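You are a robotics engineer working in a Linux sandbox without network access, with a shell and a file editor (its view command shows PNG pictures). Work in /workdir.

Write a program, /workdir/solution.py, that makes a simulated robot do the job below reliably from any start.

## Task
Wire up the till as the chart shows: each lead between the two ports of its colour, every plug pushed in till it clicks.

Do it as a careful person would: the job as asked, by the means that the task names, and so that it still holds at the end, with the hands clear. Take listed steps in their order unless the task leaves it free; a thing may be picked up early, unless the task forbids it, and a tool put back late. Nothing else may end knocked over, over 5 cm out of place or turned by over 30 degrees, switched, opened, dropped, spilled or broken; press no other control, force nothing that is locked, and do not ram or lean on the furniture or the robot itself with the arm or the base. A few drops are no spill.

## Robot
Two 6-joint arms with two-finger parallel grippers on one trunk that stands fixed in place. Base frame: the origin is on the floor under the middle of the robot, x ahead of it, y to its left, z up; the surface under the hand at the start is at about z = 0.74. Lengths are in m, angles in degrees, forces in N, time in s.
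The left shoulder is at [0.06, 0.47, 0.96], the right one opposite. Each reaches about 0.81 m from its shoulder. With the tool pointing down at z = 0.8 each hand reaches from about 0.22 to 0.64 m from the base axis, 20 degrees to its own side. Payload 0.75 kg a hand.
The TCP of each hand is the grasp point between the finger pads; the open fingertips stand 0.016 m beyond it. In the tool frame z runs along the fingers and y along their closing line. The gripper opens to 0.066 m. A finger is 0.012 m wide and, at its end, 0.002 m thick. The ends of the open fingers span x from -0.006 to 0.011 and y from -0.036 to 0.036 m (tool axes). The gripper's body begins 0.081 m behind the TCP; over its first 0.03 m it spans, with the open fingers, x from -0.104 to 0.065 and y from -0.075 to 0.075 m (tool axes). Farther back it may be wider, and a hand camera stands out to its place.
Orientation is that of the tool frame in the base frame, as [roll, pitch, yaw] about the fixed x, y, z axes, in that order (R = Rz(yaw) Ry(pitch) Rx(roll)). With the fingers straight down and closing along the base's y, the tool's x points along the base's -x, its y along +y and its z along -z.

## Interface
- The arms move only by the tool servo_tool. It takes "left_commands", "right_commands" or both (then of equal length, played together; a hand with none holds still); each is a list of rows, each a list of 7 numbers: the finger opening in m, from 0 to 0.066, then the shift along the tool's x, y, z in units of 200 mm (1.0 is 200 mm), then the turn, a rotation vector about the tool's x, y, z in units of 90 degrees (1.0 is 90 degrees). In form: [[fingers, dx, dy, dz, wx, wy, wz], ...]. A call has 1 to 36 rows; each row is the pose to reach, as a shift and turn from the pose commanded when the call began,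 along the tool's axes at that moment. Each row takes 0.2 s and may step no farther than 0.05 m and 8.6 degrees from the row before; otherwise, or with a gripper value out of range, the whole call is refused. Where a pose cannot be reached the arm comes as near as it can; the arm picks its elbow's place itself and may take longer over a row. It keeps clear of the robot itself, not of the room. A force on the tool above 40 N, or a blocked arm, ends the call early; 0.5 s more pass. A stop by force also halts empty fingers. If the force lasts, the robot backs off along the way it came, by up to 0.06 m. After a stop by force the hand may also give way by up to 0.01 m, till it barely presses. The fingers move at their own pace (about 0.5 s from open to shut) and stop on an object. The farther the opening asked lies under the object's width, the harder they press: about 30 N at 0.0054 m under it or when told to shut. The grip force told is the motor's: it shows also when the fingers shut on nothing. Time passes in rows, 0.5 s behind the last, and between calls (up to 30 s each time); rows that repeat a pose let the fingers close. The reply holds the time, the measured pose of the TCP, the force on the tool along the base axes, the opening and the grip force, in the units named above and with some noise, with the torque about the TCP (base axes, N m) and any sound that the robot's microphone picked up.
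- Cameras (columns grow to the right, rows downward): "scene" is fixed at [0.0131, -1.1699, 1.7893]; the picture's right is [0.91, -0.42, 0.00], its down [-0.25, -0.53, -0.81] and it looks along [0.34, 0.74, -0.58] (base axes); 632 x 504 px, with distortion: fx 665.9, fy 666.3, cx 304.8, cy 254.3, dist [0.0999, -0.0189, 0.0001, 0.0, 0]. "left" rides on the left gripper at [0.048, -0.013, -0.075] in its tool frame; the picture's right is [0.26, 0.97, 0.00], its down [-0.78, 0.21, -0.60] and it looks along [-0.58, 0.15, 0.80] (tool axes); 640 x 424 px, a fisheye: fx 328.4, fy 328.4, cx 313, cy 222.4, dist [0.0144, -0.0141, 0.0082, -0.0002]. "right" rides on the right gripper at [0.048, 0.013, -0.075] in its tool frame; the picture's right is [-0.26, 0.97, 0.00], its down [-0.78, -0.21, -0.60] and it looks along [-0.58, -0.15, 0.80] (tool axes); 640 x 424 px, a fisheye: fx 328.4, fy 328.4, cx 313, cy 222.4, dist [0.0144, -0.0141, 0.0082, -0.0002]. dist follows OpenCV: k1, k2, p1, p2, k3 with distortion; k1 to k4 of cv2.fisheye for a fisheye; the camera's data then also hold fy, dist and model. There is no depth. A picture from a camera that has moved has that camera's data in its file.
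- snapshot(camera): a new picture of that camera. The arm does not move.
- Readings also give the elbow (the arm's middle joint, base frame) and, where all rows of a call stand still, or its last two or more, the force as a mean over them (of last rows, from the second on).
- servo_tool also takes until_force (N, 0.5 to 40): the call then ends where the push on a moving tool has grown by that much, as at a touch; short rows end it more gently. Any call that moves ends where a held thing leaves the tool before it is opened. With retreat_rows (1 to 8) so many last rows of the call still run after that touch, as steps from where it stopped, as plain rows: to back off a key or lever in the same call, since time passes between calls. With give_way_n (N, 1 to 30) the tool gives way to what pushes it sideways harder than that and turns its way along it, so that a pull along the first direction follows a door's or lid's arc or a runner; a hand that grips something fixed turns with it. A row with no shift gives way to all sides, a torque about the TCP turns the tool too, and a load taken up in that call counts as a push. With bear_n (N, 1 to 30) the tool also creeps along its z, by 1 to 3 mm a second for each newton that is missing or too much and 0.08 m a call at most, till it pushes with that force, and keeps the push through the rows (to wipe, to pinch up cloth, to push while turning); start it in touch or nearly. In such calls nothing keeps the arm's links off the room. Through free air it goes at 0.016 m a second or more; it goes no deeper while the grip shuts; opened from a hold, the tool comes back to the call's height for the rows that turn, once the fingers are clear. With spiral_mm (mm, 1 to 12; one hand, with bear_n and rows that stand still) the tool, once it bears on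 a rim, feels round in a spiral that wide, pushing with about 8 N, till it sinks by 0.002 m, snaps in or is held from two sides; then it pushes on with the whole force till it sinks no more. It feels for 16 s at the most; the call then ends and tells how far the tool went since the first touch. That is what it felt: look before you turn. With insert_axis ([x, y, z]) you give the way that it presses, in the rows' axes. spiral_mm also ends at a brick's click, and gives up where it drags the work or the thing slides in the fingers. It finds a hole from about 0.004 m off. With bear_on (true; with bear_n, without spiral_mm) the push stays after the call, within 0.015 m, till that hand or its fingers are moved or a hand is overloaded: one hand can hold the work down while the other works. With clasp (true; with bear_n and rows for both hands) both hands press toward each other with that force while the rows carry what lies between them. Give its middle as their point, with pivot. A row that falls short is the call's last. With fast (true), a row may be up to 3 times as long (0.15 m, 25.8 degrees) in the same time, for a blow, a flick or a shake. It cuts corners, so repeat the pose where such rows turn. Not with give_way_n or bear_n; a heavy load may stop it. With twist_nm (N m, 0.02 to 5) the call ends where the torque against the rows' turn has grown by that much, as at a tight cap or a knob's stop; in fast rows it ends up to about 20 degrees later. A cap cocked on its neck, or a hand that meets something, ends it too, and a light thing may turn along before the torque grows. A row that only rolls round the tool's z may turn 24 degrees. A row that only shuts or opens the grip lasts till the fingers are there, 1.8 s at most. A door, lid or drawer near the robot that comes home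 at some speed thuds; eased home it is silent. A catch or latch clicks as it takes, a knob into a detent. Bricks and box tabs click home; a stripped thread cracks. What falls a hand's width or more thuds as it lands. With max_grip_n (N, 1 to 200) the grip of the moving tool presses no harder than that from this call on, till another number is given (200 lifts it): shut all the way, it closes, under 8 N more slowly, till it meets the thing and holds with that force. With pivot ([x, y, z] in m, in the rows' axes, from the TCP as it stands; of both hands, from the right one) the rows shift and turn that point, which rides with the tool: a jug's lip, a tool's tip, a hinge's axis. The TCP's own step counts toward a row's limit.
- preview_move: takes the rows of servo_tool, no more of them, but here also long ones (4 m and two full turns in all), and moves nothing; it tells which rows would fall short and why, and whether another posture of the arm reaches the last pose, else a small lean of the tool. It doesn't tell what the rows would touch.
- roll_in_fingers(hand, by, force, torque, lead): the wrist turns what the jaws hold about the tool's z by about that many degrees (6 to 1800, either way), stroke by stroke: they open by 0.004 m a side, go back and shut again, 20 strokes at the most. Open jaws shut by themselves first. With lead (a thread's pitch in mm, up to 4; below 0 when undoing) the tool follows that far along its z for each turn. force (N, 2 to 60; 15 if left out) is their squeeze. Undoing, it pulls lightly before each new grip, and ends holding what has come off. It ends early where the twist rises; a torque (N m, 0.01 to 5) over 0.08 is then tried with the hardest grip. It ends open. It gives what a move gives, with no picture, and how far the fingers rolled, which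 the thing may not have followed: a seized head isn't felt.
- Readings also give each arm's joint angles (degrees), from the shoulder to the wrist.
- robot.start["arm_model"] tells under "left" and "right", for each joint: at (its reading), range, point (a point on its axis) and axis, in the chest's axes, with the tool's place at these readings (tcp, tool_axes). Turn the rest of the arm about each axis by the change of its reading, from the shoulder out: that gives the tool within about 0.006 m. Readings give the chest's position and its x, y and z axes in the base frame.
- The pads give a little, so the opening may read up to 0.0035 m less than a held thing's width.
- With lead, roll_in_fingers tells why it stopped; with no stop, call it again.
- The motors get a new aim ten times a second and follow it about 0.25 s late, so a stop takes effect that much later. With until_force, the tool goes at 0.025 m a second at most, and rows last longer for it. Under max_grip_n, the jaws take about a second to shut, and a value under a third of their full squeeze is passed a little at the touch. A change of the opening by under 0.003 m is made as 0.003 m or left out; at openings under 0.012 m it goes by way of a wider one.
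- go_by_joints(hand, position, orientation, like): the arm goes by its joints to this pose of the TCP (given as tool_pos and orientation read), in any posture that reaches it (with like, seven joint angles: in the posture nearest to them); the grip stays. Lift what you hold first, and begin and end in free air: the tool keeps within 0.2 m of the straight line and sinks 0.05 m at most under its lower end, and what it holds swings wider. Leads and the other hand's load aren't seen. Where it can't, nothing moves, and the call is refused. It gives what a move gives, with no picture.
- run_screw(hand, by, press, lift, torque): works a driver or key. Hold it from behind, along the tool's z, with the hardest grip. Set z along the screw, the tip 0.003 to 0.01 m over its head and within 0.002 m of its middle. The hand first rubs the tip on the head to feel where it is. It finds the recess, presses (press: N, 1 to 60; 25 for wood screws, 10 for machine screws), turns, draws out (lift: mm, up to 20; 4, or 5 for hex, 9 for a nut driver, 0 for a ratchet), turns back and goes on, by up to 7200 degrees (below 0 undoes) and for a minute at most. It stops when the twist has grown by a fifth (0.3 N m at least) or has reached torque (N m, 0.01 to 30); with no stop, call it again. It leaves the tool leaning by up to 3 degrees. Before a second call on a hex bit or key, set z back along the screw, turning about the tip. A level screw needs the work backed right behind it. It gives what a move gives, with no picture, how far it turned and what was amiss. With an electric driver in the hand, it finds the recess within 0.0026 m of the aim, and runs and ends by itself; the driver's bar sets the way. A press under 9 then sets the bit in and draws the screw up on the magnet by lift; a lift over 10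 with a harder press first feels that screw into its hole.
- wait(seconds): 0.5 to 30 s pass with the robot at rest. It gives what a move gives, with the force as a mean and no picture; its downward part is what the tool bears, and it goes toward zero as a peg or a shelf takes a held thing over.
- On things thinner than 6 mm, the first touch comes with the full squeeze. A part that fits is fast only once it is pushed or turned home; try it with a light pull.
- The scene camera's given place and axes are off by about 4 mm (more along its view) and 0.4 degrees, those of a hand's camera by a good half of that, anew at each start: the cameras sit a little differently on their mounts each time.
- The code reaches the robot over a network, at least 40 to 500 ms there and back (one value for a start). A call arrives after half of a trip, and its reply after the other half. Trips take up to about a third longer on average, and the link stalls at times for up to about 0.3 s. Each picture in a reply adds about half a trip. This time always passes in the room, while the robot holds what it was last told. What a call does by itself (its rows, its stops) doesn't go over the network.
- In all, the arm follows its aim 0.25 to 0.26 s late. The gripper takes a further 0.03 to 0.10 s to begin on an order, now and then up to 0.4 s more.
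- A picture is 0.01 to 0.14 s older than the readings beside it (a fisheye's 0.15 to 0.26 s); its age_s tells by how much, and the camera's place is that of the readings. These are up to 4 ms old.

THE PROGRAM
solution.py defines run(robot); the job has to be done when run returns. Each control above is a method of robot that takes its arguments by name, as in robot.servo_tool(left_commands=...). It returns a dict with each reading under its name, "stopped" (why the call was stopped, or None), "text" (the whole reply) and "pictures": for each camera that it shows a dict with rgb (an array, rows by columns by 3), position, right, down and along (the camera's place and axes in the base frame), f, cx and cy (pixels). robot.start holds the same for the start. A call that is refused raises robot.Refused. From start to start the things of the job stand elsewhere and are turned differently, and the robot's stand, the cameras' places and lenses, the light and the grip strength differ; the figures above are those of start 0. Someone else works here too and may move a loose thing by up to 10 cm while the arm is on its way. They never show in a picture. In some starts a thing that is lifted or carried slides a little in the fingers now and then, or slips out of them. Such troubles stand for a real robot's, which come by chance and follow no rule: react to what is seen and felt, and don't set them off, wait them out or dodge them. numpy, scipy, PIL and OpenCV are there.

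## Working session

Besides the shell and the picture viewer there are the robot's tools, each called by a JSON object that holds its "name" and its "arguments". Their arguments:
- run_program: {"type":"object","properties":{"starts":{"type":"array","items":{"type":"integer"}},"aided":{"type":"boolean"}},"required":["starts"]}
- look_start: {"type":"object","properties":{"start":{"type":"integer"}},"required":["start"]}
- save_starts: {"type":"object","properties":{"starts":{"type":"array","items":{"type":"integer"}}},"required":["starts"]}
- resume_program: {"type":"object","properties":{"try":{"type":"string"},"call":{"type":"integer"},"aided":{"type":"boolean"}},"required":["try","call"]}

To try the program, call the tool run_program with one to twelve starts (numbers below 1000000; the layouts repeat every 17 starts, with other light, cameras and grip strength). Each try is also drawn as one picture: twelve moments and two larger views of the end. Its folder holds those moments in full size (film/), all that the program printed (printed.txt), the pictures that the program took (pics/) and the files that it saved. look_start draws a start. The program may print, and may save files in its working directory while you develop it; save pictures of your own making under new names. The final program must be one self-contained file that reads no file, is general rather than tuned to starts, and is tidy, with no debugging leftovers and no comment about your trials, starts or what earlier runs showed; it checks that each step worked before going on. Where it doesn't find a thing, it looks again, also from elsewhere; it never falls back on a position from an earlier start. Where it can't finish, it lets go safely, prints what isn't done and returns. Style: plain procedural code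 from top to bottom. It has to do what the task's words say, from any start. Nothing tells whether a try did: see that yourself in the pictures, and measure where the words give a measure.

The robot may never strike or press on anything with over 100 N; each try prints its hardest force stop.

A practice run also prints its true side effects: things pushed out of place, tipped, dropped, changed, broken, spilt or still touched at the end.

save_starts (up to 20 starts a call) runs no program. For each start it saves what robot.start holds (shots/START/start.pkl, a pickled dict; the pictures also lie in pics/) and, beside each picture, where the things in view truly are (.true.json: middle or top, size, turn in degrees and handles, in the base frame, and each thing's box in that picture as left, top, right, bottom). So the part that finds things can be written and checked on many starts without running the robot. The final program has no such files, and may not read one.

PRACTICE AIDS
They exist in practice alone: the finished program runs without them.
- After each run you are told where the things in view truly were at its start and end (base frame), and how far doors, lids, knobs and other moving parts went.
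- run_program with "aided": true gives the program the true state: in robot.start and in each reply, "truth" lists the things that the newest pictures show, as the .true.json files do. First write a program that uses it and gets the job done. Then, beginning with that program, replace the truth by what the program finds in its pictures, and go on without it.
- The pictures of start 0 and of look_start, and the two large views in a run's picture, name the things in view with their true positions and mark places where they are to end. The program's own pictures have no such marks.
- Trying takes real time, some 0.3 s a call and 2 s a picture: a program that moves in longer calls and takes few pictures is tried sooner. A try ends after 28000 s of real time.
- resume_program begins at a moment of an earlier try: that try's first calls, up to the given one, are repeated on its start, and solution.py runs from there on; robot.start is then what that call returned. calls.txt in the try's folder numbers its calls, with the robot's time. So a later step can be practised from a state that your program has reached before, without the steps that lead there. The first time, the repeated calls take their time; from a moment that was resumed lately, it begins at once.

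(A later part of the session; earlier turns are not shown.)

```bash
cd /workdir && cat src/e_plan.py src/f_act.py
```

```text
# ---------------------------------------------------------------- choosing grips and places

def tool_at_port(port, held, depth, off=(0.0, 0.0)):
    """The tool's pose with the held plug's tip this deep in the port; below zero it is before the face."""
    colour = port["colour"]
    return port_pose(port) @ frame((depth - BODY[colour][0] - TIP[colour], *off)) @ inverse(held)


def port_room(hand, port, held):
    """The joints' room in degrees while the held plug goes into the port; below zero it cannot be done."""
    home = tool_at_port(port, held, TIP[port["colour"]])
    if clearance(apply(home, hand_points(0.03)), obstacles()) < 0.003:
        return -1.0
    return min(joint_room(readings_for(hand, tool_at_port(port, held, depth))) for depth in (-0.05, 0.025))


def held_as_planned(tilt):
    return inverse(frame(-tool_turn(0, tilt * RAD) @ PAD - [0.004, 0, 0], tool_turn(0, tilt * RAD)))


def grip_opening(plug, grip):
    width = 2 * BOOT[1] if grip["along"] < -0.015 else 2 * BODY[plug["colour"]][2 if plug["on_side"] else 1]
    return width + grip["spare"]


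def grasp_pose(plug, grip):
    """The tool's pose with the fingers on either side of the plug and their tips at the table."""
    yaw = heading(plug["pose"]) + np.pi * grip["reverse"]
    turn = tool_turn(yaw, grip["tilt"] * RAD, grip["lean"] * RAD)
    pose = frame(apply(plug["pose"], np.array([grip["along"], 0, 0])) - turn @ PAD, turn)
    under = plug["pose"][2, 3] - BODY[plug["colour"]][1 if plug["on_side"] else 2]
    floor = np.clip(under, TABLE_Z - 0.003, TABLE_Z + 0.001)
    up = rot_z(yaw) @ rot_x(grip["lean"] * RAD)[:, 2]
    return shifted(pose, up / up[2] * (floor - apply(pose, finger_points(grip_opening(plug, grip), 4))[:, 2].min()))


def grip_trouble(plug, grip):
    """What speaks against a grip where the plug lies: little room for the joints, or things under the fingers."""
    pose, opening = grasp_pose(plug, grip), grip_opening(plug, grip)
    room = min(joint_room(readings_for(grip["hand"], backed(pose, back))) for back in (0, 0.07))
    if room < 0:
        return np.inf
    points = np.vstack([apply(backed(pose, back), hand_points(opening)) for back in (0, 0.015, 0.035)])
    fixed = clearance(points, obstacles())
    if fixed < 0.004 or apply(pose, GRIPPER)[:, 2].min() < TABLE_Z + 0.008:
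        return np.inf
    others = [plug_box(p["colour"], p["pose"]) for plugs in LOOSE.values() for p in plugs if gap(p["pose"], plug["pose"]) > 0.008]
    others += [(seated(port) @ frame((-0.04, 0, -0.003)), (0.015, 0.004, 0.005)) for port in PORTS if port["wired"]]
    loose = clearance(points, others) if others else 1.0
    across = np.linspace((opening - grip["spare"]) / 2 + 0.001, opening / 2 + 0.003, 5)
    swept = np.array([(x, side * y, 0.014) for x in np.linspace(-0.006, 0.012, 8) for y in across for side in (-1, 1)])
    cords = np.mean(cords_at(apply(pose, swept)) > 0)
    return (0.12 * max(0, 8 - room) + 150 * max(0, 0.01 - fixed) + 1200 * max(0, 0.003 - loose)
            + min(6, 50 * cords) + sum(2.5 * likeness(plug, grip, *miss) for miss in MISSES))


def likeness(plug, grip, missed_pose, missed_grip):
    """How much a grip resembles one that has failed."""
    if gap(plug["pose"], missed_pose) > 0.02:
        return 0.0
    return np.mean([grip[key] == missed_grip[key] for key in ("hand", "tilt", "lean", "reverse", "along")]) ** 3


def port_cost(plug, port):
    """A lead stays uncrossed if its left plug goes to its left port."""
    ports = empty_ports(plug["colour"])
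    others = [p for p in LOOSE[plug["colour"]] if gap(p["pose"], plug["pose"]) > 0.008]
    if len(ports) < 2 or not others:
        return 0.0
    is_left = rot_z(heading(plug["pose"]))[:, 1] @ (plug["pose"] - others[0]["pose"])[:3, 3] > 0
    return 0.0 if is_left == (port is ports[0]) else 1.0


def choose_grip(plug, hands=HANDS):
    """The best grip for a plug: one that takes it straight to a port, or else one to lay it somewhere better."""
    grips = []
    for hand in hands:
        for tilt in (25, 20, 30, 15, 35, 10, 40, 45, 0, -10, -20):
            ways = [(port_cost(plug, port) + 0.12 * max(0, 8 - room), port) for port in empty_ports(plug["colour"])
                    for room in [port_room(hand, port, held_as_planned(tilt))] if room > 0 and tilt >= 10 and not plug["on_side"]]
            way_cost, port = min(ways, key=lambda way: way[0], default=(0, None))
            for lean, reverse, along, spare in itertools.product((0, 10, -10, 20, -20, 30, -30, 38, -38), (False, True),
                                                                 (-0.004, -0.009, 0.003, 0.009, -0.022), (0.014, 0.008)):
                direct = port is not None and abs(lean) <= 20 and not reverse and abs(along + 0.003) < 0.007
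                cost = way_cost + 0.02 * abs(tilt - 25) if direct else 3.5 + 0.02 * abs(tilt - (0 if plug["on_side"] else 15))
                cost += 0.07 * abs(lean) + 0.5 * reverse + 70 * abs(along + 0.004) + 0.5 * ((spare < 0.01) != (abs(lean) > 15))
                grips.append({"hand": hand, "tilt": tilt, "lean": lean, "reverse": reverse, "along": along, "spare": spare,
                              "port": port if direct else None, "cost": cost})
    best = None
    for grip in sorted(grips, key=lambda grip: grip["cost"]):
        if best and grip["cost"] >= best["cost"]:
            break
        grip["cost"] += grip_trouble(plug, grip)
        if grip["cost"] < (best["cost"] if best else np.inf):
            best = grip
    return best


def tool_at_rest(colour, held, spot, roll):
    """The tool's pose with the held plug at a spot (x, y, heading), rolled, and it or the gripper just on the table."""
    pose = frame([spot[0], spot[1], TABLE_Z], rot_z(spot[2]) @ rot_x(roll)) @ inverse(held)
    lowest = min(apply(pose, finger_points(0.02))[:, 2].min(), apply(pose, GRIPPER)[:, 2].min() - 0.008,
                 apply(pose @ held, plug_points(colour)[0])[:, 2].min())
    return shifted(pose, (0, 0, TABLE_Z + 0.0005 - lowest))


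def choose_rest(hand, colour, held, on_side, port):
    """Where to lay the held plug so that a hand can take it to a port: the tool's pose there."""
    ports = [port] if port else empty_ports(colour)
    takers = [(h, tilt) for p in ports for h in HANDS for tilt in (15, 25, 35) if port_room(h, p, held_as_planned(tilt)) > 3]
    others = [p for plugs in LOOSE.values() for p in plugs]
    boxes, here = obstacles(others), true_tool(hand) @ held
    anchors = [port_pose(p) for p in PORTS if p["colour"] == colour and p["wired"]]
    own = COLOURS.index(colour) + 1
    space = ndimage.distance_transform_edt((CORDS == 0) | (CORDS == own) & (len(anchors) > 0)) * CELL
    spots = []
    for x, y, yaw in itertools.product(np.arange(0.27, 0.48, 0.02), np.arange(-0.4, 0.36, 0.02), np.arange(-60, 61, 20) * RAD):
        plug = lying_plug(colour, x, y, yaw, False)
        axis = apply(plug, np.array([[a, 0, 0] for a in (-0.04, -0.02, 0, 0.02)]))
        cells = np.round((axis[:, :2] - GRID[0, 0, :2]) / CELL).astype(int)
        cost = 100 * max(0, 0.035 - space[cells[:, 0], cells[:, 1]].min()) + 4 * gap(plug, here) + 15 * max(0, 0.32 - x)
        cost += 0.5 * np.arccos(np.clip(plug[:3, 0] @ here[:3, 0], -1, 1)) + sum(30 * max(0, gap(plug, a) - 0.25) for a in anchors)
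        spots.append((cost, (x, y, yaw), plug, axis))
    best = (np.inf, None)
    for cost, spot, plug, axis in sorted(spots, key=lambda s: s[0]):
        if cost >= best[0]:
            break
        cost += 80 * max(0, 0.045 - clearance(axis, boxes)) + 60 * max(0, 0.07 - clearance(axis, device_boxes()))
        if cost >= best[0]:
            continue
        rooms = [min(joint_room(readings_for(h, plug @ frame(turn=rot_z(swerve)) @ inverse(held_as_planned(tilt))))
                     for swerve in (-0.6, 0.6)) for h, tilt in takers]
        cost += 0.3 * np.clip(12 - max(rooms, default=0), 0, 20)
        for roll in (48 * RAD, -48 * RAD) if on_side else (0.0,):
            pose = tool_at_rest(colour, held, spot, roll + on_side * np.sign(here[2, 1]) * np.pi / 2)
            room = min(joint_room(readings_for(hand, p)) for p in (pose, backed(pose, 0.07), shifted(pose, (0, 0, 0.05))))
            if cost < best[0] and room > 2 and clearance(apply(pose, hand_points(0.035)), boxes) > 0.008:
                best = (cost, pose)
    return best[1]


# ---------------------------------------------------------------- looking for things

def view_from(robot, hand, place):
    take_turn(robot, hand)
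    travel(robot, hand, post(hand, *place))
    return look(robot, hand)


def survey(robot):
    """Looks over the table with both hands' cameras, learns the arms' errors and finds the devices and the plugs."""
    views = []
    for places in (POSTS[:6], POSTS[6:]):
        views += [view_from(robot, hand, place) for hand in HANDS[::-1] for place in places]
        marks = calibrate(views)
        if place_devices(marks, views):
            for view in views:
                take_in(view)
            return
    raise RuntimeError("the eight ports were not all found")


def search(robot, colour):
    """Looks from one post after another, near the colour's cord first, till one of its loose plugs shows."""
    cord = GRID[CORDS == COLOURS.index(colour) + 1]
    middle = np.median(cord, axis=0) if len(cord) else np.zeros(3)
    for hand, place in sorted(itertools.product(HANDS, POSTS), key=lambda p: gap(post(p[0], *p[1]), frame(middle))):
        take_in(view_from(robot, hand, place))
        if LOOSE[colour]:
            return
    raise RuntimeError(f"no loose {colour} plug was found")


def forget(plug):
    LOOSE[plug["colour"]] = [p for p in LOOSE[plug["colour"]] if gap(p["pose"], plug["pose"]) > 0.013]


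def find_again(robot, port):
    """Looks at a device from before it, and then from the posts, till its port shows."""
    hand = min(HANDS, key=lambda hand: gap(port_pose(port), frame(ARM[hand]["shoulder"])))
    x, y = port_pose(port)[:2, 3] * [1, SIDE[hand]]
    near = [(max(x - back, 0.3), y + aside, 0.88, 0, 35) for back in (0.12, 0.17) for aside in (0, 0.06, -0.06)]
    for place in [place for place in near if joint_room(readings_for(hand, post(hand, *place))) > 0] + POSTS:
        take_in(view_from(robot, hand, place))
        if not port["lost"]:
            return
    port["lost"] = False
    raise RuntimeError(f"the {port['colour']} port of the {port['device']} was not found again")


def sight(robot, hand, plug, swerve):
    """The plug as a new picture shows it, if it has not moved far or turned by more than so many degrees."""
    view, colour = look(robot, hand), plug["colour"]
    near = [p for p in take_in(view) if p["colour"] == colour and gap(p["pose"], plug["pose"]) < 0.02]
    seen = [p for p in near if p["pose"][:3, 0] @ plug["pose"][:3, 0] >= np.cos(swerve * RAD)]
    if seen:
        return min(seen, key=lambda p: gap(p["pose"], plug["pose"]))
    pose, rim = fit(view, colour, plug_rim, plug["pose"], (0.003, 0.003, 0.003, 3, 3, 3), (10, 7, 4, 3, 2, 1.5))
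    if rim > 0.045 and plug_look(view, colour, pose)[0] > 0.55:
        return dict(plug, pose=pose)
    if not near:
        forget(plug)
    raise RuntimeError(f"the {colour} plug is not where it was")


def squared(held, on_side):
    """A plug's pose in the tool's frame as shut fingers leave it: in the middle, with its sides along the pads."""
    pitch = np.arctan2(held[2, 0], -held[0, 0])
    return frame(held[:3, 3] * [1, 0, 1], tool_turn(0, pitch).T @ rot_x(on_side * np.pi / 2))


def without(view, colour, doubtful):
    """The view less these points of a colour's outline."""
    return dict(view, edges={colour: [part[~doubtful] for part in view["edges"][colour]]})


def off_finger(view, colour, side):
    """How many pixels each point of a colour's outline lies off that finger's edge, toward the other finger."""
    hand = view["hand"]
    ends = apply(inverse(view["camera"]) @ true_tool(hand, view["joints"]), (FINGER_EDGE + [0, ARM[hand]["width"] / 2, 0]) * [1, side, 1])
    return view["edges"][colour][0] @ unit(np.cross(*ends)) * -side * view["lens"]["f"]


def check_load(view):
    """Measures how the held plug sits in the fingers. False if the picture does not show that clearly."""
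    arm = ARM[view["hand"]]
    load, tool, fits = arm["load"], true_tool(view["hand"], view["joints"]), []
    colour, near = load["colour"], np.sign(arm["mount"][1, 3])
    if arm["width"] < 0.014:
        view = without(view, colour, off_finger(view, colour, near) < MARGIN)
    spread = np.array([0.003, 0.002, 0.003, 0.5, 5, 0.5])[[0, 2, 1, 3, 5, 4] if load["on_side"] else range(6)]
    for pitch, x, z in itertools.product((0, -12, 12, -25, 25, -40, 40), (0, -0.004, 0.004), (0, 0.004, -0.004)):
        slid = frame(PAD + [x, 0, z], rot_y(pitch * RAD)) @ frame(-PAD) @ squared(load["pose"], load["on_side"])
        pose, rim = fit(view, colour, plug_rim, tool @ slid, spread)
        body, boot, _ = plug_look(view, colour, pose)
        fits.append((rim + 0.03 * body + 0.02 * boot, pose))
        if fits[0][0] > 0.095:
            break
    merit, pose = max(fits, key=lambda f: f[0])
    if merit > 0.075:
        load["pose"] = inverse(tool) @ pose
    return merit > 0.075


def check_port(view, port):
    """Measures where the port is, by the part of its rim that neither the fingers nor the held plug cut off.
    False if the picture does not show it near its place."""
    colour, fits = port["colour"], []
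    camera = inverse(true_tool(view["hand"], view["joints"]) @ ARM[view["hand"]]["load"]["pose"]) @ view["camera"]
    hidden = plug_rim(colour, camera[:3, 3], view["edges"][colour][0] @ camera[:3, :3].T)[0] < 0.0012
    view = without(view, colour, hidden | (np.minimum(off_finger(view, colour, 1), off_finger(view, colour, -1)) < MARGIN))
    for x, y in itertools.product((0, 0.006, -0.006), (0, 0.004, -0.004, 0.008, -0.008)):
        guess = port_pose(port) @ frame((x, y, 0))
        fits.append(fit(view, colour, plate_rim, guess, (0.005, 0.005, 0.001, 0.3, 0.3, 1)))
        if fits[0][1] > 0.06:
            break
    pose, rim = max(fits, key=lambda f: f[1])
    if rim > 0.035:
        sight_line = (pose - view["camera"])[:3, 3]
        note_port(port, shifted(pose, 0.5 * sight_line * (PORT_Z - pose[2, 3]) / min(sight_line[2], -0.04)))
    return rim > 0.035


# ---------------------------------------------------------------- handling a plug

def pick(robot, plug, grip):
    """Takes the plug off the table; the arm's load then tells how it is held."""
    hand, colour = grip["hand"], plug["colour"]
    arm = ARM[hand]
    take_turn(robot, hand)
    arm["opening"] = grip_opening(plug, grip)
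    travel(robot, hand, backed(grasp_pose(plug, grip), 0.07))
    MISSES.append((plug["pose"], grip))
    plug = sight(robot, hand, plug, 180)
    MISSES.pop()
    grip = choose_grip(plug, [hand])
    if grip is None:
        raise RuntimeError(f"the {hand} hand cannot take the {colour} plug")
    MISSES.append((plug["pose"], grip))
    arm["opening"] = grip_opening(plug, grip)
    if abs(frame_twist(inverse(true_tool(hand)) @ backed(grasp_pose(plug, grip), 0.07)) / np.repeat([0.015, 0.2], 3)).max() > 1:
        travel(robot, hand, backed(grasp_pose(plug, grip), 0.07))
    go_straight(robot, hand, backed(grasp_pose(plug, grip), 0.022))
    plug = sight(robot, hand, plug, 20)
    pose = grasp_pose(plug, grip)
    go_straight(robot, hand, backed(pose, 0.012), backed(pose, 0.004), step=0.006)
    for _ in range(3):
        if gap(true_tool(hand), pose) > 0.012:
            raise RuntimeError(f"the fingers do not get down to the {colour} plug")
        nudge(robot, hand, pose)
        if abs(apply(inverse(pose), true_tool(hand)[:3, 3]) / [0.002, 0.0015, 0.001]).max() < 1 or arm["force"][2] > 15:
            break
    set_fingers(robot, hand, 0.0)
    flat, edgewise = (abs(arm["width"] + 0.001 - 2 * half) < 0.0018 for half in BODY[colour][1:])
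    by_boot = grip["along"] < -0.015 and 0.004 < arm["width"] < 0.011
    if not (flat or edgewise or by_boot):
        let_go(robot, hand, max(arm["width"] + 0.008, grip_opening(plug, grip)))
        raise RuntimeError(f"the fingers did not shut on the {colour} plug alone")
    MISSES.pop()
    forget(plug)
    on_side = plug["on_side"] if by_boot else not flat
    arm["load"] = {"colour": colour, "on_side": on_side, "port": grip["port"], "firm": not by_boot,
                   "pose": squared(inverse(true_tool(hand)) @ plug["pose"], on_side)}
    go_straight(robot, hand, shifted(true_tool(hand), (0, 0, 0.055)))
    arm["load"]["firm"] &= check_load(look(robot, hand))


def let_go(robot, hand, opening):
    """Opens the fingers, draws them back and looks at what they have left."""
    ease_off(robot, hand)
    ARM[hand]["load"] = None
    set_fingers(robot, hand, opening)
    draw_back(robot, hand, 0.065)
    view = look(robot, hand)
    take_in(view)
    return view


def lay_down(robot, hand):
    """Lays the held plug flat on the table, where it is easy to take to its port."""
    arm = ARM[hand]
    load = arm["load"]
    rest = choose_rest(hand, load["colour"], load["pose"], load["on_side"], load["port"])
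    if rest is None:
        raise RuntimeError(f"there is no place to lay the {load['colour']} plug")
    travel(robot, hand, shifted(rest, (0, 0, 0.045)))
    go_straight(robot, hand, shifted(rest, (0, 0, 0.003)), step=0.012)
    nudge(robot, hand, rest)
    let_go(robot, hand, max(arm["width"], 2 * BODY[load["colour"]][1]) + 0.012)


def ports_in_reach(hand):
    """The empty ports that the held plug can go into, held as it is; the one it is meant for comes first."""
    load = ARM[hand]["load"]
    if not load["firm"] or load["on_side"] or load["pose"][0, 0] > -0.55 or load["pose"][2, 0] < 0.05:
        return []
    ports = [port for port in empty_ports(load["colour"]) if port_room(hand, port, load["pose"]) > -1]
    return sorted(ports, key=lambda port: port is not load["port"])


def held_tip(hand):
    """Where the held plug's tip is in the tool's frame."""
    load = ARM[hand]["load"]
    return apply(load["pose"], np.array([BODY[load["colour"]][0] + TIP[load["colour"]], 0, 0]))


def tip_in_port(hand, port):
    return apply(inverse(port_pose(port)) @ true_tool(hand), held_tip(hand))


def line_up(robot, hand, port, off):
    """Brings the plug up before the port, measuring both anew on the way. False if it has to be taken anew."""
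    load = ARM[hand]["load"]
    travel(robot, hand, tool_at_port(port, load["pose"], -0.062, off + [0, 0.008]))
    for depth, above in ((-0.042, 0.004), (-0.026, 0.002)):
        go_straight(robot, hand, tool_at_port(port, load["pose"], depth, off + [0, above]), step=0.008)
        view = look(robot, hand)
        load["firm"] = check_load(view)
        if not any(other is port for other in ports_in_reach(hand)):
            return False
        if not check_port(view, port):
            port["lost"] = True
            raise RuntimeError(f"the {port['colour']} port of the {port['device']} is not where it was")
    return True


def creep(robot, hand, port, shift):
    """Moves the aim by a shift along the port's axes.
    The shoulder and the elbow have much play, so they only ever turn the way that leads into the port."""
    arm, axes = ARM[hand], port_pose(port)[:3, :3]
    step, inward = (readings_for(hand, shifted(true_tool(hand), axes @ s)) - arm["joints"] for s in (shift, [0.001, 0, 0]))
    way = np.r_[np.sign(step[0]) if abs(step[0]) > 0.05 * RAD else arm["way"][0], np.sign(inward[1:3]), arm["way"][3:]]
    step[1:3] *= step[1:3] * way[1:3] > 0
    step += 0.6 * (way != arm["way"]) * way * (LAG[1] - LAG[0])
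    arm["way"] = way
    step_aim(robot, hand, step)


def touch(robot, hand, port, off):
    """Creeps along the port's axis by sight till the tip meets something."""
    arm = ARM[hand]
    free = [arm["force"]]
    while len(free) < 15 and (tip := tip_in_port(hand, port))[0] < -0.004:
        creep(robot, hand, port, [np.clip(-0.4 * tip[0], 0.002, 0.005), *0.6 * (off - tip[1:])])
        free.append(arm["force"])
    for _ in range(14):
        tip = tip_in_port(hand, port)
        if (np.median(free[-4:], axis=0) - arm["force"]) @ port_pose(port)[:3, 0] > 1.2 or tip[0] > 0.005:
            return
        creep(robot, hand, port, [0.001, *0.4 * (off - tip[1:])])


def twisted(hand, pose, angle):
    """The tool's pose turned about the line from the wrist to the held plug's tip: the big joints and the tip stay."""
    wrist = frame((0, 0, -ARM[hand]["tool"]))
    return pose @ wrist @ twist_frame(np.r_[0, 0, 0, angle * unit(held_tip(hand) - wrist[:3, 3])]) @ inverse(wrist)


def clicked():
    return any("snap" in sound for sound in HEARD)


def press(robot, hand, port):
    """Works the plug home with a light push and a wiggle, so that a light device does not slide away.
    The push grows only while the plug makes no headway. Tells whether it clicked."""
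    arm, inward = ARM[hand], port_pose(port)[:3, 0]
    push, moved, depth, gains = 1.5, 0.0, tip_in_port(hand, port)[0], []
    for _ in range(36):
        more = 1.5 if moved < 0.0005 else 0.0
        push += more
        step = readings_for(hand, shifted(true_tool(hand), inward * moved)) - arm["joints"]
        aim = pose_for(hand, joints_for(hand, arm["aim"]) + step + more * inward @ jacobian(hand, held_tip(hand)) / STIFFNESS)
        angles = [WIGGLE, WIGGLE, -WIGGLE, -WIGGLE] * (3 if push > 5 else 0)
        send(robot, hand, [twisted(hand, aim, angle) for angle in angles] + [aim] * 2)
        moved = max(0, tip_in_port(hand, port)[0] - depth)
        depth += moved
        gains += [moved] if angles else []
        blocked = push > 10 and sum(gains) < 0.003 and sum(gains[-2:]) < 0.0006
        if clicked() or blocked or sum(gains) > TIP[port["colour"]] + 0.007 or np.linalg.norm(arm["force"]) > 34:
            break
    return clicked()


def pull_out(robot, hand, port):
    here, outward = true_tool(hand), -port_pose(port)[:3, 0]
    count = 8 if tip_in_port(hand, port)[0] > 0.005 else 0
    wiggles = [twisted(hand, shifted(here, outward * 0.0015 * k), WIGGLE * (-1) ** k) for k in range(1, 2 * count)]
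    go_straight(robot, hand, *wiggles, shifted(here, outward * 0.04), step=0.005)


def plug_in(robot, hand, port):
    """Puts the held plug into the port, or backs away with it if that fails."""
    arm = ARM[hand]
    for _ in range(4):
        off = np.array(AIM_OFFSETS[port["tries"] % len(AIM_OFFSETS)])
        if not line_up(robot, hand, port, off):
            return
        port["tries"] += 1
        HEARD.clear()
        touch(robot, hand, port, off)
        press(robot, hand, port)
        ease_off(robot, hand)
        if clicked():
            port["wired"] = True
            let_go(robot, hand, arm["width"] + 0.011)
            return
        pull_out(robot, hand, port)
```

```bash
cd /workdir && cat src/g_main.py; echo ------; cat dev/full.py; echo -----; cat dev/build.sh; echo -----; cat dev/rec.py; echo -----; cat dev/trace.py; echo ----; cat dev/e25.py; echo ----; cat dev/an.py; echo ---; cat dev/v.py dev/t41.py dev/p.sh dev/ed.py dev/x.py
```

```text
# ---------------------------------------------------------------- the job

def urgency(plug):
    """A plug that lies close before a device is best taken while the ports above it are still empty."""
    return np.clip(150 * (0.09 - clearance(plug["pose"][None, :3, 3], device_boxes())), 0, 6)


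def next_plug(robot, rounds):
    """The plug to take next, and the grip for it: easy ones first, and a lead that is begun before the others."""
    open_colours = [colour for colour in COLOURS if empty_ports(colour)]
    ranks = {colour: 2.5 * len(empty_ports(colour)) + 0.5 * ORDER.index(colour) + 2 * max(0, rounds[colour] - 4)
             for colour in open_colours}
    first = min(ranks, key=ranks.get)
    if not LOOSE[first]:
        rounds[first] += 1
        search(robot, first)
    choices = [(ranks[colour] + grip["cost"] - urgency(plug), plug, grip) for colour in open_colours for plug in LOOSE[colour]
               for grip in [choose_grip(plug)] if grip]
    if not choices:
        LOOSE[first].clear()
        raise RuntimeError("no plug can be taken")
    return min(choices, key=lambda choice: choice[0])[1:]


def empty_hands(robot):
    """After a mishap: a plug that is still held is laid down, and both hands come up clear of things."""
    for hand, arm in ARM.items():
        if arm["load"] and arm["width"] < 0.003:
            arm["load"] = None
        if true_tool(hand)[2, 3] < 0.8:
            ease_off(robot, hand)
            if not arm["load"] and arm["opening"] == 0:
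                set_fingers(robot, hand, arm["width"] + 0.012)
            if arm["load"]:
                go_straight(robot, hand, shifted(true_tool(hand), -0.03 * (true_tool(hand) @ arm["load"]["pose"])[:3, 0]))
            draw_back(robot, hand, 0.045)
        if arm["load"]:
            lay_down(robot, hand)
        arm["opening"] = max(arm["opening"], 0.03)


def wire_up(robot):
    rounds = dict.fromkeys(COLOURS, 0)
    for _ in range(40):
        if all(port["wired"] for port in PORTS):
            return
        try:
            empty_hands(robot)
            for port in PORTS:
                if port["lost"]:
                    find_again(robot, port)
            plug, grip = next_plug(robot, rounds)
            rounds[plug["colour"]] += 1
            pick(robot, plug, grip)
            for port in ports_in_reach(grip["hand"])[:1]:
                plug_in(robot, grip["hand"], port)
        except (RuntimeError, robot.Refused) as trouble:
            print(f"Trying again: {trouble}.")


def job(robot):
    for hand in HANDS:
        set_up_arm(robot.start, hand)
    try:
        survey(robot)
        wire_up(robot)
    except (RuntimeError, robot.Refused) as trouble:
        print(f"Giving up: {trouble}.")
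    try:
        empty_hands(robot)
        for hand in HANDS:
            take_turn(robot, hand)
    except (RuntimeError, robot.Refused) as trouble:
        print(f"The hands could not be cleared: {trouble}.")
    for port in PORTS:
        if not port["wired"]:
            print(f"Not done: the {port['colour']} port of the {port['device']} has no plug.")
------
_next=next_plug; BUDGET=[24]
def next_plug(*a):
    BUDGET[0]-=1
    if BUDGET[0]<0: raise SystemError('budget')
    return _next(*a)
def main(robot): job(robot)
-----
#!/bin/bash
# dev/build.sh experiment
cd /workdir; cat src/[a-h]_*.py dev/rec.py dev/trace.py dev/x.py dev/$1.py > solution.py; python -m py_compile solution.py && wc -l solution.py
-----
# ---- development only
import pickle, time, copy, traceback
np.set_printoptions(precision=4,suppress=True,linewidth=200)
LOG=[]
class Rec:
    def __init__(s,robot):
        s.r=robot; s.start=robot.start; s.Refused=robot.Refused; s.n=0
        LOG.append(s.keep('start',{},robot.start))
    def keep(s,name,kw,r):
        d=dict(r); d['pictures']={c:dict(p) for c,p in r.get('pictures',{}).items()}; d['call']=name; d['kw']=kw; d['arm']=copy.deepcopy(ARM); return d
    def __getattr__(s,name):
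        def f(**kw):
            r=getattr(s.r,name)(**kw); s.n+=1; LOG.append(s.keep(name,kw,r)); return r
        return f
def dump(): pickle.dump(LOG,open('log.pkl','wb'))
def extra(r): return [l for l in r['text'].split('\n') if l.split(':')[0] not in r or 'reach' in l or 'heard' in l or 'went' in l or 'stopped' in l]
def show(tag,r,h,ref=None):
    T=true_tool(h); a=ARM[h]
    e='' if ref is None else (frame_twist(inverse(ref)@T)*[1e3,1e3,1e3,1/RAD,1/RAD,1/RAD]).round(1)
    print(f'[{len(LOG)-1}]',tag,h,'t',r['time_s'],(T[:3,3]*1000).round(1),e,'dq',((a['joints']-joints_for(h,a['aim']))/RAD).round(2),'F',r.get(h+'_mean force',r[h+'_ft_force']),'w',r[h+'_gripper_width'],r[h+'_gripper_force'],r['stopped'],extra(r))
def pp(T): return f"{(T[:3,3]*1000).round(1)} {Rotation.from_matrix(T[:3,:3]).as_euler('xyz',degrees=True).round(1)}"
def run(robot):
    try: main(Rec(robot))
    except Exception: traceback.print_exc(file=__import__('sys').stdout)
    dump()
-----
# ---- development only: tracing
def state(): return copy.deepcopy(dict(ARM=ARM,FACES=FACES,PORTS=PORTS,LOOSE=LOOSE,MISSES=MISSES))
_keep=Rec.keep
def _keep2(s,name,kw,r):
    d=_keep(s,name,kw,r); d.pop('arm'); d['state']=state()
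    for p in d['pictures'].values():
        if 'rgb' in p: p['png']=cv2.imencode('.png',np.ascontiguousarray(p.pop('rgb')))[1]
    if name=='snapshot': d['cords']=np.uint8(CORDS)
    if r.get('stopped') or 'reach' in r.get('text','') or r.get('heard'): print(f'   [{len(LOG)}] !! stopped={r.get("stopped")} heard={r.get("heard")}',[l for l in r['text'].split('\n') if 'reach' in l or 'measured one' in l][:2])
    return d
Rec.keep=_keep2
def gs(g): return None if g is None else f"{g['hand']} t{g['tilt']} l{g['lean']} {'REV ' if g['reverse'] else ''}a{g['along']*1000:.0f} s{g['spare']*1000:.0f} -> {g['port'] and g['port']['device']} {g['cost']:.1f}"
def ps(p): return f"{p['colour']}{' SIDE' if p['on_side'] else ''} {pp(p['pose'])}"
def hs(hand):
    l=ARM[hand]['load']
    return None if not l else f"{(l['pose'][:3,3]*1000).round(1)} tilt {np.degrees(np.arctan2(l['pose'][2,0],-l['pose'][0,0])):.1f} side {l['on_side']} firm {l['firm']} w {ARM[hand]['width']}"
def now(): return [d['time_s'] for d in LOG if 'time_s' in d][-1]
def truth(key):
    for d in LOG[::-1]:
        if d['pictures']: return [(t['centre'],t.get('yaw'),t.get('tilt')) for t in d.get('truth',[]) if key in t['name']]
def trace(name,before=None,after=None):
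    f=globals()[name]
    def g(*a,**k):
        if before: print(f'[{len(LOG)-1}] t={now()} {name}',before(*a,**k))
        r=f(*a,**k)
        if after: print(f'[{len(LOG)-1}]    {name} ->',after(r,*a,**k))
        return r
    globals()[name]=g
def errs(): return ' | '.join(f"{h} {(e[:6]/RAD).round(1)} {(e[6:9]*1000).round(1)} {(e[9:12]/RAD).round(2)} {(e[12:15]*1000).round(1)} {(e[15:]/RAD).round(2)}" for h in HANDS for e in [ARM[h]['errors']])
trace('survey',None,lambda r,*a: errs()+'\n'+'\n'.join(f'      {n} {pp(f)}' for n,f in FACES.items())+'\n'+'\n'.join('      '+ps(p) for v in LOOSE.values() for p in v))
trace('search',lambda r,c:c)
trace('pick',lambda r,p,g:ps(p)+' '+gs(g),lambda x,r,p,g:hs(g['hand']))
trace('find_again',lambda r,p:p['device']+pp(port_pose(p)),lambda x,r,p:pp(port_pose(p)))
trace('sight',None,lambda x,r,h,p,s:f"{ps(x)} rim {x['rim']:.3f} {truth(p['colour']+' plug') or ''}")
trace('grasp_pose') if 0 else None
trace('check_load',None,lambda x,v:f"{x} {hs(v['hand'])}")
trace('check_port',None,lambda x,v,p:f"{x} {pp(port_pose(p))} tip {(tip_in_port(v['hand'],p)*1000).round(1) if ARM[v['hand']]['load'] else ''}")
trace('lay_down',lambda r,h:hs(h),lambda x,r,h:[ps(p) for v in LOOSE.values() for p in v])
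trace('plug_in',lambda r,h,p:f"{h} {p['device']} {p['colour']} room {port_room(h,p,ARM[h]['load']['pose']):.0f}",lambda x,r,h,p:p['wired'])
_touch=touch; _press=press; _creep=creep; FREE=[0]
def tr(key,near):
    T=[t for d in LOG[::-1] if d['pictures'] for t in d.get('truth',[]) if key in t['name']][:2 if 'plug' in key else 1]
    if not T: return None
    t=min(T,key=lambda t:np.linalg.norm(t['centre']-near)); return t['centre'],t['yaw']+90,t['tilt'],t['foot_top_z']
def rel(port):
    p=tr(port['colour']+' plug',port_pose(port)[:3,3]); d=tr(port['device'],port_pose(port)[:3,3])
    if not p or not d: return '?'
    R=rot_z(d[1]*RAD); half={'printer':0.09,'scale':0.1,'till':0.1,'cash drawer':0.142}[port['device']]; v=(np.array(p[0])-d[0])@R
    return f"TRUE depth {1000*(v[0]+half+0.015+0.005+TIP[port['colour']]/2):.1f} y {1000*(v[1]-port['offset']):.1f} z {p[0][2]} plug yaw {p[1]} tilt {p[2]} dev {d[0][:2]} {d[1]}"
def spy(f,name,robot,hand,port,*a):
    global send
    rec=[]; ax=port_pose(port)[:3,:3]; old=send; F0=[]; lead0=joints_for(hand,ARM[hand]['aim'])-ARM[hand]['joints']
    def n(*b,**k):
        old(*b,**k); t=tip_in_port(hand,port); arm=ARM[hand]
        if name=='TOUCH':
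            if t[0]<-0.003 or not F0: F0.append(arm['force']); FREE[0]=np.median(F0[-4:],axis=0)
            rec[:]=['%.1f,%.1f,%.1f'%tuple(t*1000)+'(%.1f)'%((FREE[0]-arm['force'])@ax[:,0])]
        else:
            F=np.linalg.solve(jacobian(hand,held_tip(hand))[:,:3].T,(STIFFNESS*(joints_for(hand,arm['aim'])-arm['joints']-lead0))[:3])@ax
            rec.append(('~' if len(b[2])>3 else '')+'%.1f(%.0f/%.0f)'%(t[0]*1000,F[0]+1.5,(FREE[0]-arm['force'])@ax[:,0])); rec_last[:]=[(t*1000).round(1),((FREE[0]-arm['force'])@ax).round(0),round(np.linalg.norm(arm['force']))]
    rec_last=[]; send=n; r=None
    try: r=f(robot,hand,port,*a)
    finally: send=old; print(f'[{len(LOG)-1}]    {name}',port['device'],port['colour'],hand,' '.join(rec).replace('-0,','0,'),*rec_last,'=>',r)
    return r
_note=note_port
def note_port(port,pose):
    if gap(port_pose(port),pose)>0.006: print(f'[{len(LOG)-1}]    MOVED',port['device'],port['colour'],pp(port_pose(port)),'->',pp(pose))
    _note(port,pose)
def touch(robot,hand,port,off): return spy(_touch,'TOUCH',robot,hand,port,off)
def press(robot,hand,port,*a):
    r=spy(_press,'PRESS',robot,hand,port,*a)
    if 'truth' in LOG[0]:
        listen(robot.snapshot(camera=hand)); print('         ',rel(port))
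    return r
def restore(path,call):
    L=pickle.load(open(path+'/log.pkl','rb')); S=L[call+1]['state']
    ARM.update(S['ARM']); FACES.update(S['FACES']); LOOSE.update(S['LOOSE']); MISSES[:]=S['MISSES']; PORTS[:]=S['PORTS']; [p.setdefault('lost',False) for p in PORTS]
    CORDS[:]=[d['cords'] for d in L[:call+2] if 'cords' in d][-1]
----
def pop():
    L=open('/workdir/dev/queue.txt').read().strip().split('\n'); open('/workdir/dev/queue.txt','w').write('\n'.join(L[1:])+'\n'); print('VARIANT',L[0]); return eval('dict('+L[0]+')')
def row(tag,hand,port):
    a=ARM[hand]; print(tag,(tip_in_port(hand,port)*1000).round(1),'dq',((a['joints']-joints_for(hand,a['aim']))/RAD).round(2),'F',a['force'].round(0),a['width'])
def shot(robot,hand,port):
    listen(robot.snapshot(camera=hand)); print('         ',rel(port))
def main(robot):
    V=pop(); restore('/workdir/runs/'+V.get('run','033_start3'),V.get('call',437)); hand=V.get('hand','left'); port=[p for p in PORTS if (p['device'],p['colour'])==V.get('port',('printer','blue'))][0]; a=ARM[hand]
    row('start',hand,port); HEARD.clear()
    axes=port_pose(port)[:3,:3]; inward=axes[:,0]
    depth=tip_in_port(hand,port)[0]; moved=0; push=0
    for k,target in enumerate(V['push']):
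        more=target-push; push=target
        step = readings_for(hand, shifted(true_tool(hand), inward * moved)) - a["joints"]
        aim = pose_for(hand, joints_for(hand, a["aim"]) + step + more * inward @ jacobian(hand, held_tip(hand)) / STIFFNESS)
        A=V['amp']*RAD; kind=V.get('kind','tw'); pat=V.get('pat',[1,1,-1,-1]*7)
        if kind=='tw': rows=[twisted(hand,aim,A*x) for x in pat]
        if kind=='j6': rows=[aim@frame(turn=rot_z(A*x)) for x in pat]
        if kind=='z': rows=[shifted(aim,(0,0,V['amp']*0.001*x)) for x in pat]
        if kind=='y': rows=[shifted(aim,axes[:,1]*V['amp']*0.001*x) for x in pat]
        if kind=='roll':
            P=inverse(true_tool(hand))@frame(apply(true_tool(hand),held_tip(hand)),axes); rows=[aim@P@frame(turn=rot_x(A*x))@inverse(P) for x in pat]
        send(robot,hand,rows+[aim]*2)
        moved = max(0, tip_in_port(hand, port)[0] - depth); depth+=moved
        row(f'P{push}',hand,port)
        if k%3==2 or clicked(): shot(robot,hand,port)
        if clicked(): print('CLICK'); break
        if depth>0.02: break
----
exec(open('dev/lib.py').read())
def jac(hand,q):
    T=pose_for(hand,q); J=np.zeros((6,6))
    for j in range(6):
        U=pose_for(hand,q+np.eye(6)[j]*1e-5)
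        J[:3,j]=(U[:3,3]-T[:3,3])/1e-5; J[3:,j]=Rotation.from_matrix(U[:3,:3]@T[:3,:3].T).as_rotvec()/1e-5
    return J
def table(L):
    ARM.update(L[1]['state']['ARM']); R=[]
    cmd={h:read_pose(L[0],h) for h in HANDS}; last={h:joints_for(h,cmd[h]) for h in HANDS}
    for i,d in enumerate(L):
        if d['call']!='servo_tool': continue
        for h in HANDS:
            if h+'_commands' not in d['kw']: continue
            row=np.array(d['kw'][h+'_commands'][-1]); T=read_pose(d,h); q=joints_for(h,T)
            mine=d['state']['ARM'][h]['aim']@twist_frame(np.r_[row[1:4]*0.2,row[4:]*np.pi/2])
            cmd[h]=T if 'measured one' in d['text'] else cmd[h]@twist_frame(np.r_[row[1:4]*0.2,row[4:]*np.pi/2])
            W=np.r_[d.get(h+'_mean force',d[h+'_ft_force']),d[h+'_ft_torque']]
            R.append(dict(i=i,h=h,q=q,mv=q-last[h],dq=joints_for(h,mine)-q,dq2=joints_for(h,cmd[h])-q,tau=-jac(h,q).T@W,W=W,n=len(d['kw'][h+'_commands']),T=T)); last[h]=q
    return R
def jw(hand,q):
    f=lambda q: backed(pose_for(hand,q),ARM[hand]['tool'])[:3,3]
    return np.array([(f(q+np.eye(6)[j]*1e-5)-f(q))/1e-5 for j in range(3)]).T
def load(run): return pickle.load(open(glob.glob(f'runs/{run}*/log.pkl')[0],'rb'))
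def setstate(S):
    ARM.update(S['ARM']); FACES.clear(); FACES.update(S['FACES']); LOOSE.update(S['LOOSE']); MISSES[:]=S['MISSES']; PORTS[:]=S['PORTS']
def getview(L,i):
    setstate(L[i]['state']); (h,p),=L[i]['pictures'].items(); p=dict(p); p['rgb']=cv2.imdecode(p['png'],1); return make_view(h,p),p['rgb']
def overlay(v,rgb,c,plugs=(),ports=(),box=(60,300,150,470),k=2,edges=True):
    im=cv2.resize(np.ascontiguousarray(np.uint8(np.clip(255*(rgb[box[0]:box[1],box[2]:box[3],::-1]/255.)**0.7,0,255))),None,fx=k,fy=k,interpolation=cv2.INTER_CUBIC)
    def px(P): return np.int32(((to_pixels(v['lens'],P)-[box[2],box[0]]+0.5)*k-0.5)*8)
    C=inverse(v['camera'])
    if edges:
        for p in px(v['edges'][c][0]): cv2.circle(im,tuple(int(x) for x in p),4,(255,255,255),-1,cv2.LINE_AA,3)
    for T in plugs:
        for part in plug_points(c): cv2.polylines(im,[cv2.convexHull(px(apply(C@T,part)))],True,(255,0,255),1,cv2.LINE_AA,3)
    for T in ports:
        for a,b in (PLATE[:2],HOLE[c][:2]):
            cv2.polylines(im,[px(apply(C@T,np.array([[0,a*s,b*t] for s,t in((1,1),(1,-1),(-1,-1),(-1,1))])))],True,(0,255,255),1,cv2.LINE_AA,3)
    return im
def pp(T): return f"{(T[:3,3]*1000).round(1)} {Rotation.from_matrix(T[:3,:3]).as_euler('xyz',degrees=True).round(1)}"
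---
# view logged pictures: dev/v.py RUN i j k ...
exec(open('dev/an.py').read())
L=load(sys.argv[1]); ims=[]
for i in map(int,sys.argv[2:]):
    while not L[i]['pictures']: i+=1
    v,rgb=getview(L,i); rgb=np.uint8(255*(rgb/255.)**0.75)
    im=draw(v,rgb,[p for ps in LOOSE.values() for p in ps],[port_pose(p) for p in PORTS if p['device'] in FACES and apply(inverse(v['camera']),port_pose(p)[:3,3])[2]>0.02])
    cv2.putText(im,f'{i} {v["hand"]}',(5,20),0,0.7,(255,255,255),2); ims.append(im)
sheet(ims,c=min(len(ims),2 if len(ims)<=4 else 3))
exec(open('dev/an.py').read())
def dump(run,a,b):
    L=load(run); setstate(L[a]['state'])
    for i in range(a,b+1):
        d=L[i]
        if d['call']!='servo_tool': print(i,d['call']); continue
        h=list(d['kw'])[0].split('_')[0]; T=read_pose(d,h); rows=np.array(d['kw'][h+'_commands'])
        aim0=d['state']['ARM'][h]['aim']; aim1=aim0@twist_frame(np.r_[rows[-1,1:4]*0.2,rows[-1,4:]*np.pi/2])
        print(i,h,len(rows),'rows o',rows[-1,0],pp(T),'q',(joints_for(h,T)/RAD).round(1),'aimq',(joints_for(h,aim1)/RAD).round(1),'F',d[h+'_ft_force'],[l[:230] for l in d['text'].split('\n') if 'reach' in l or 'stopped' in l or 'commanded' in l])
dump(sys.argv[1],int(sys.argv[2]),int(sys.argv[3]))
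#!/bin/bash
# print the newest (or given) run's output
cd /workdir; d=$(ls -d runs/${1}* | tail -1); echo $d; sed -E 's/ \(\[0.619, -0.083.*//' $d/printed.txt | cut -c1-${2:-230}
import re
def sub(path, old, new):
    path='/workdir/src/'+path; s=open(path).read(); assert s.count(old)==1,(path,old,s.count(old)); open(path,'w').write(s.replace(old,new))
def cut(path, name, new):
    path='/workdir/src/'+path; s=open(path).read(); m=re.search(r'^def '+name+r'\(.*?(?=^def |^# ----|\Z)',s,re.S|re.M); assert m,name
    open(path,'w').write(s[:m.start()]+(new.strip('\n')+'\n\n\n' if new else '')+s[m.end():])
```

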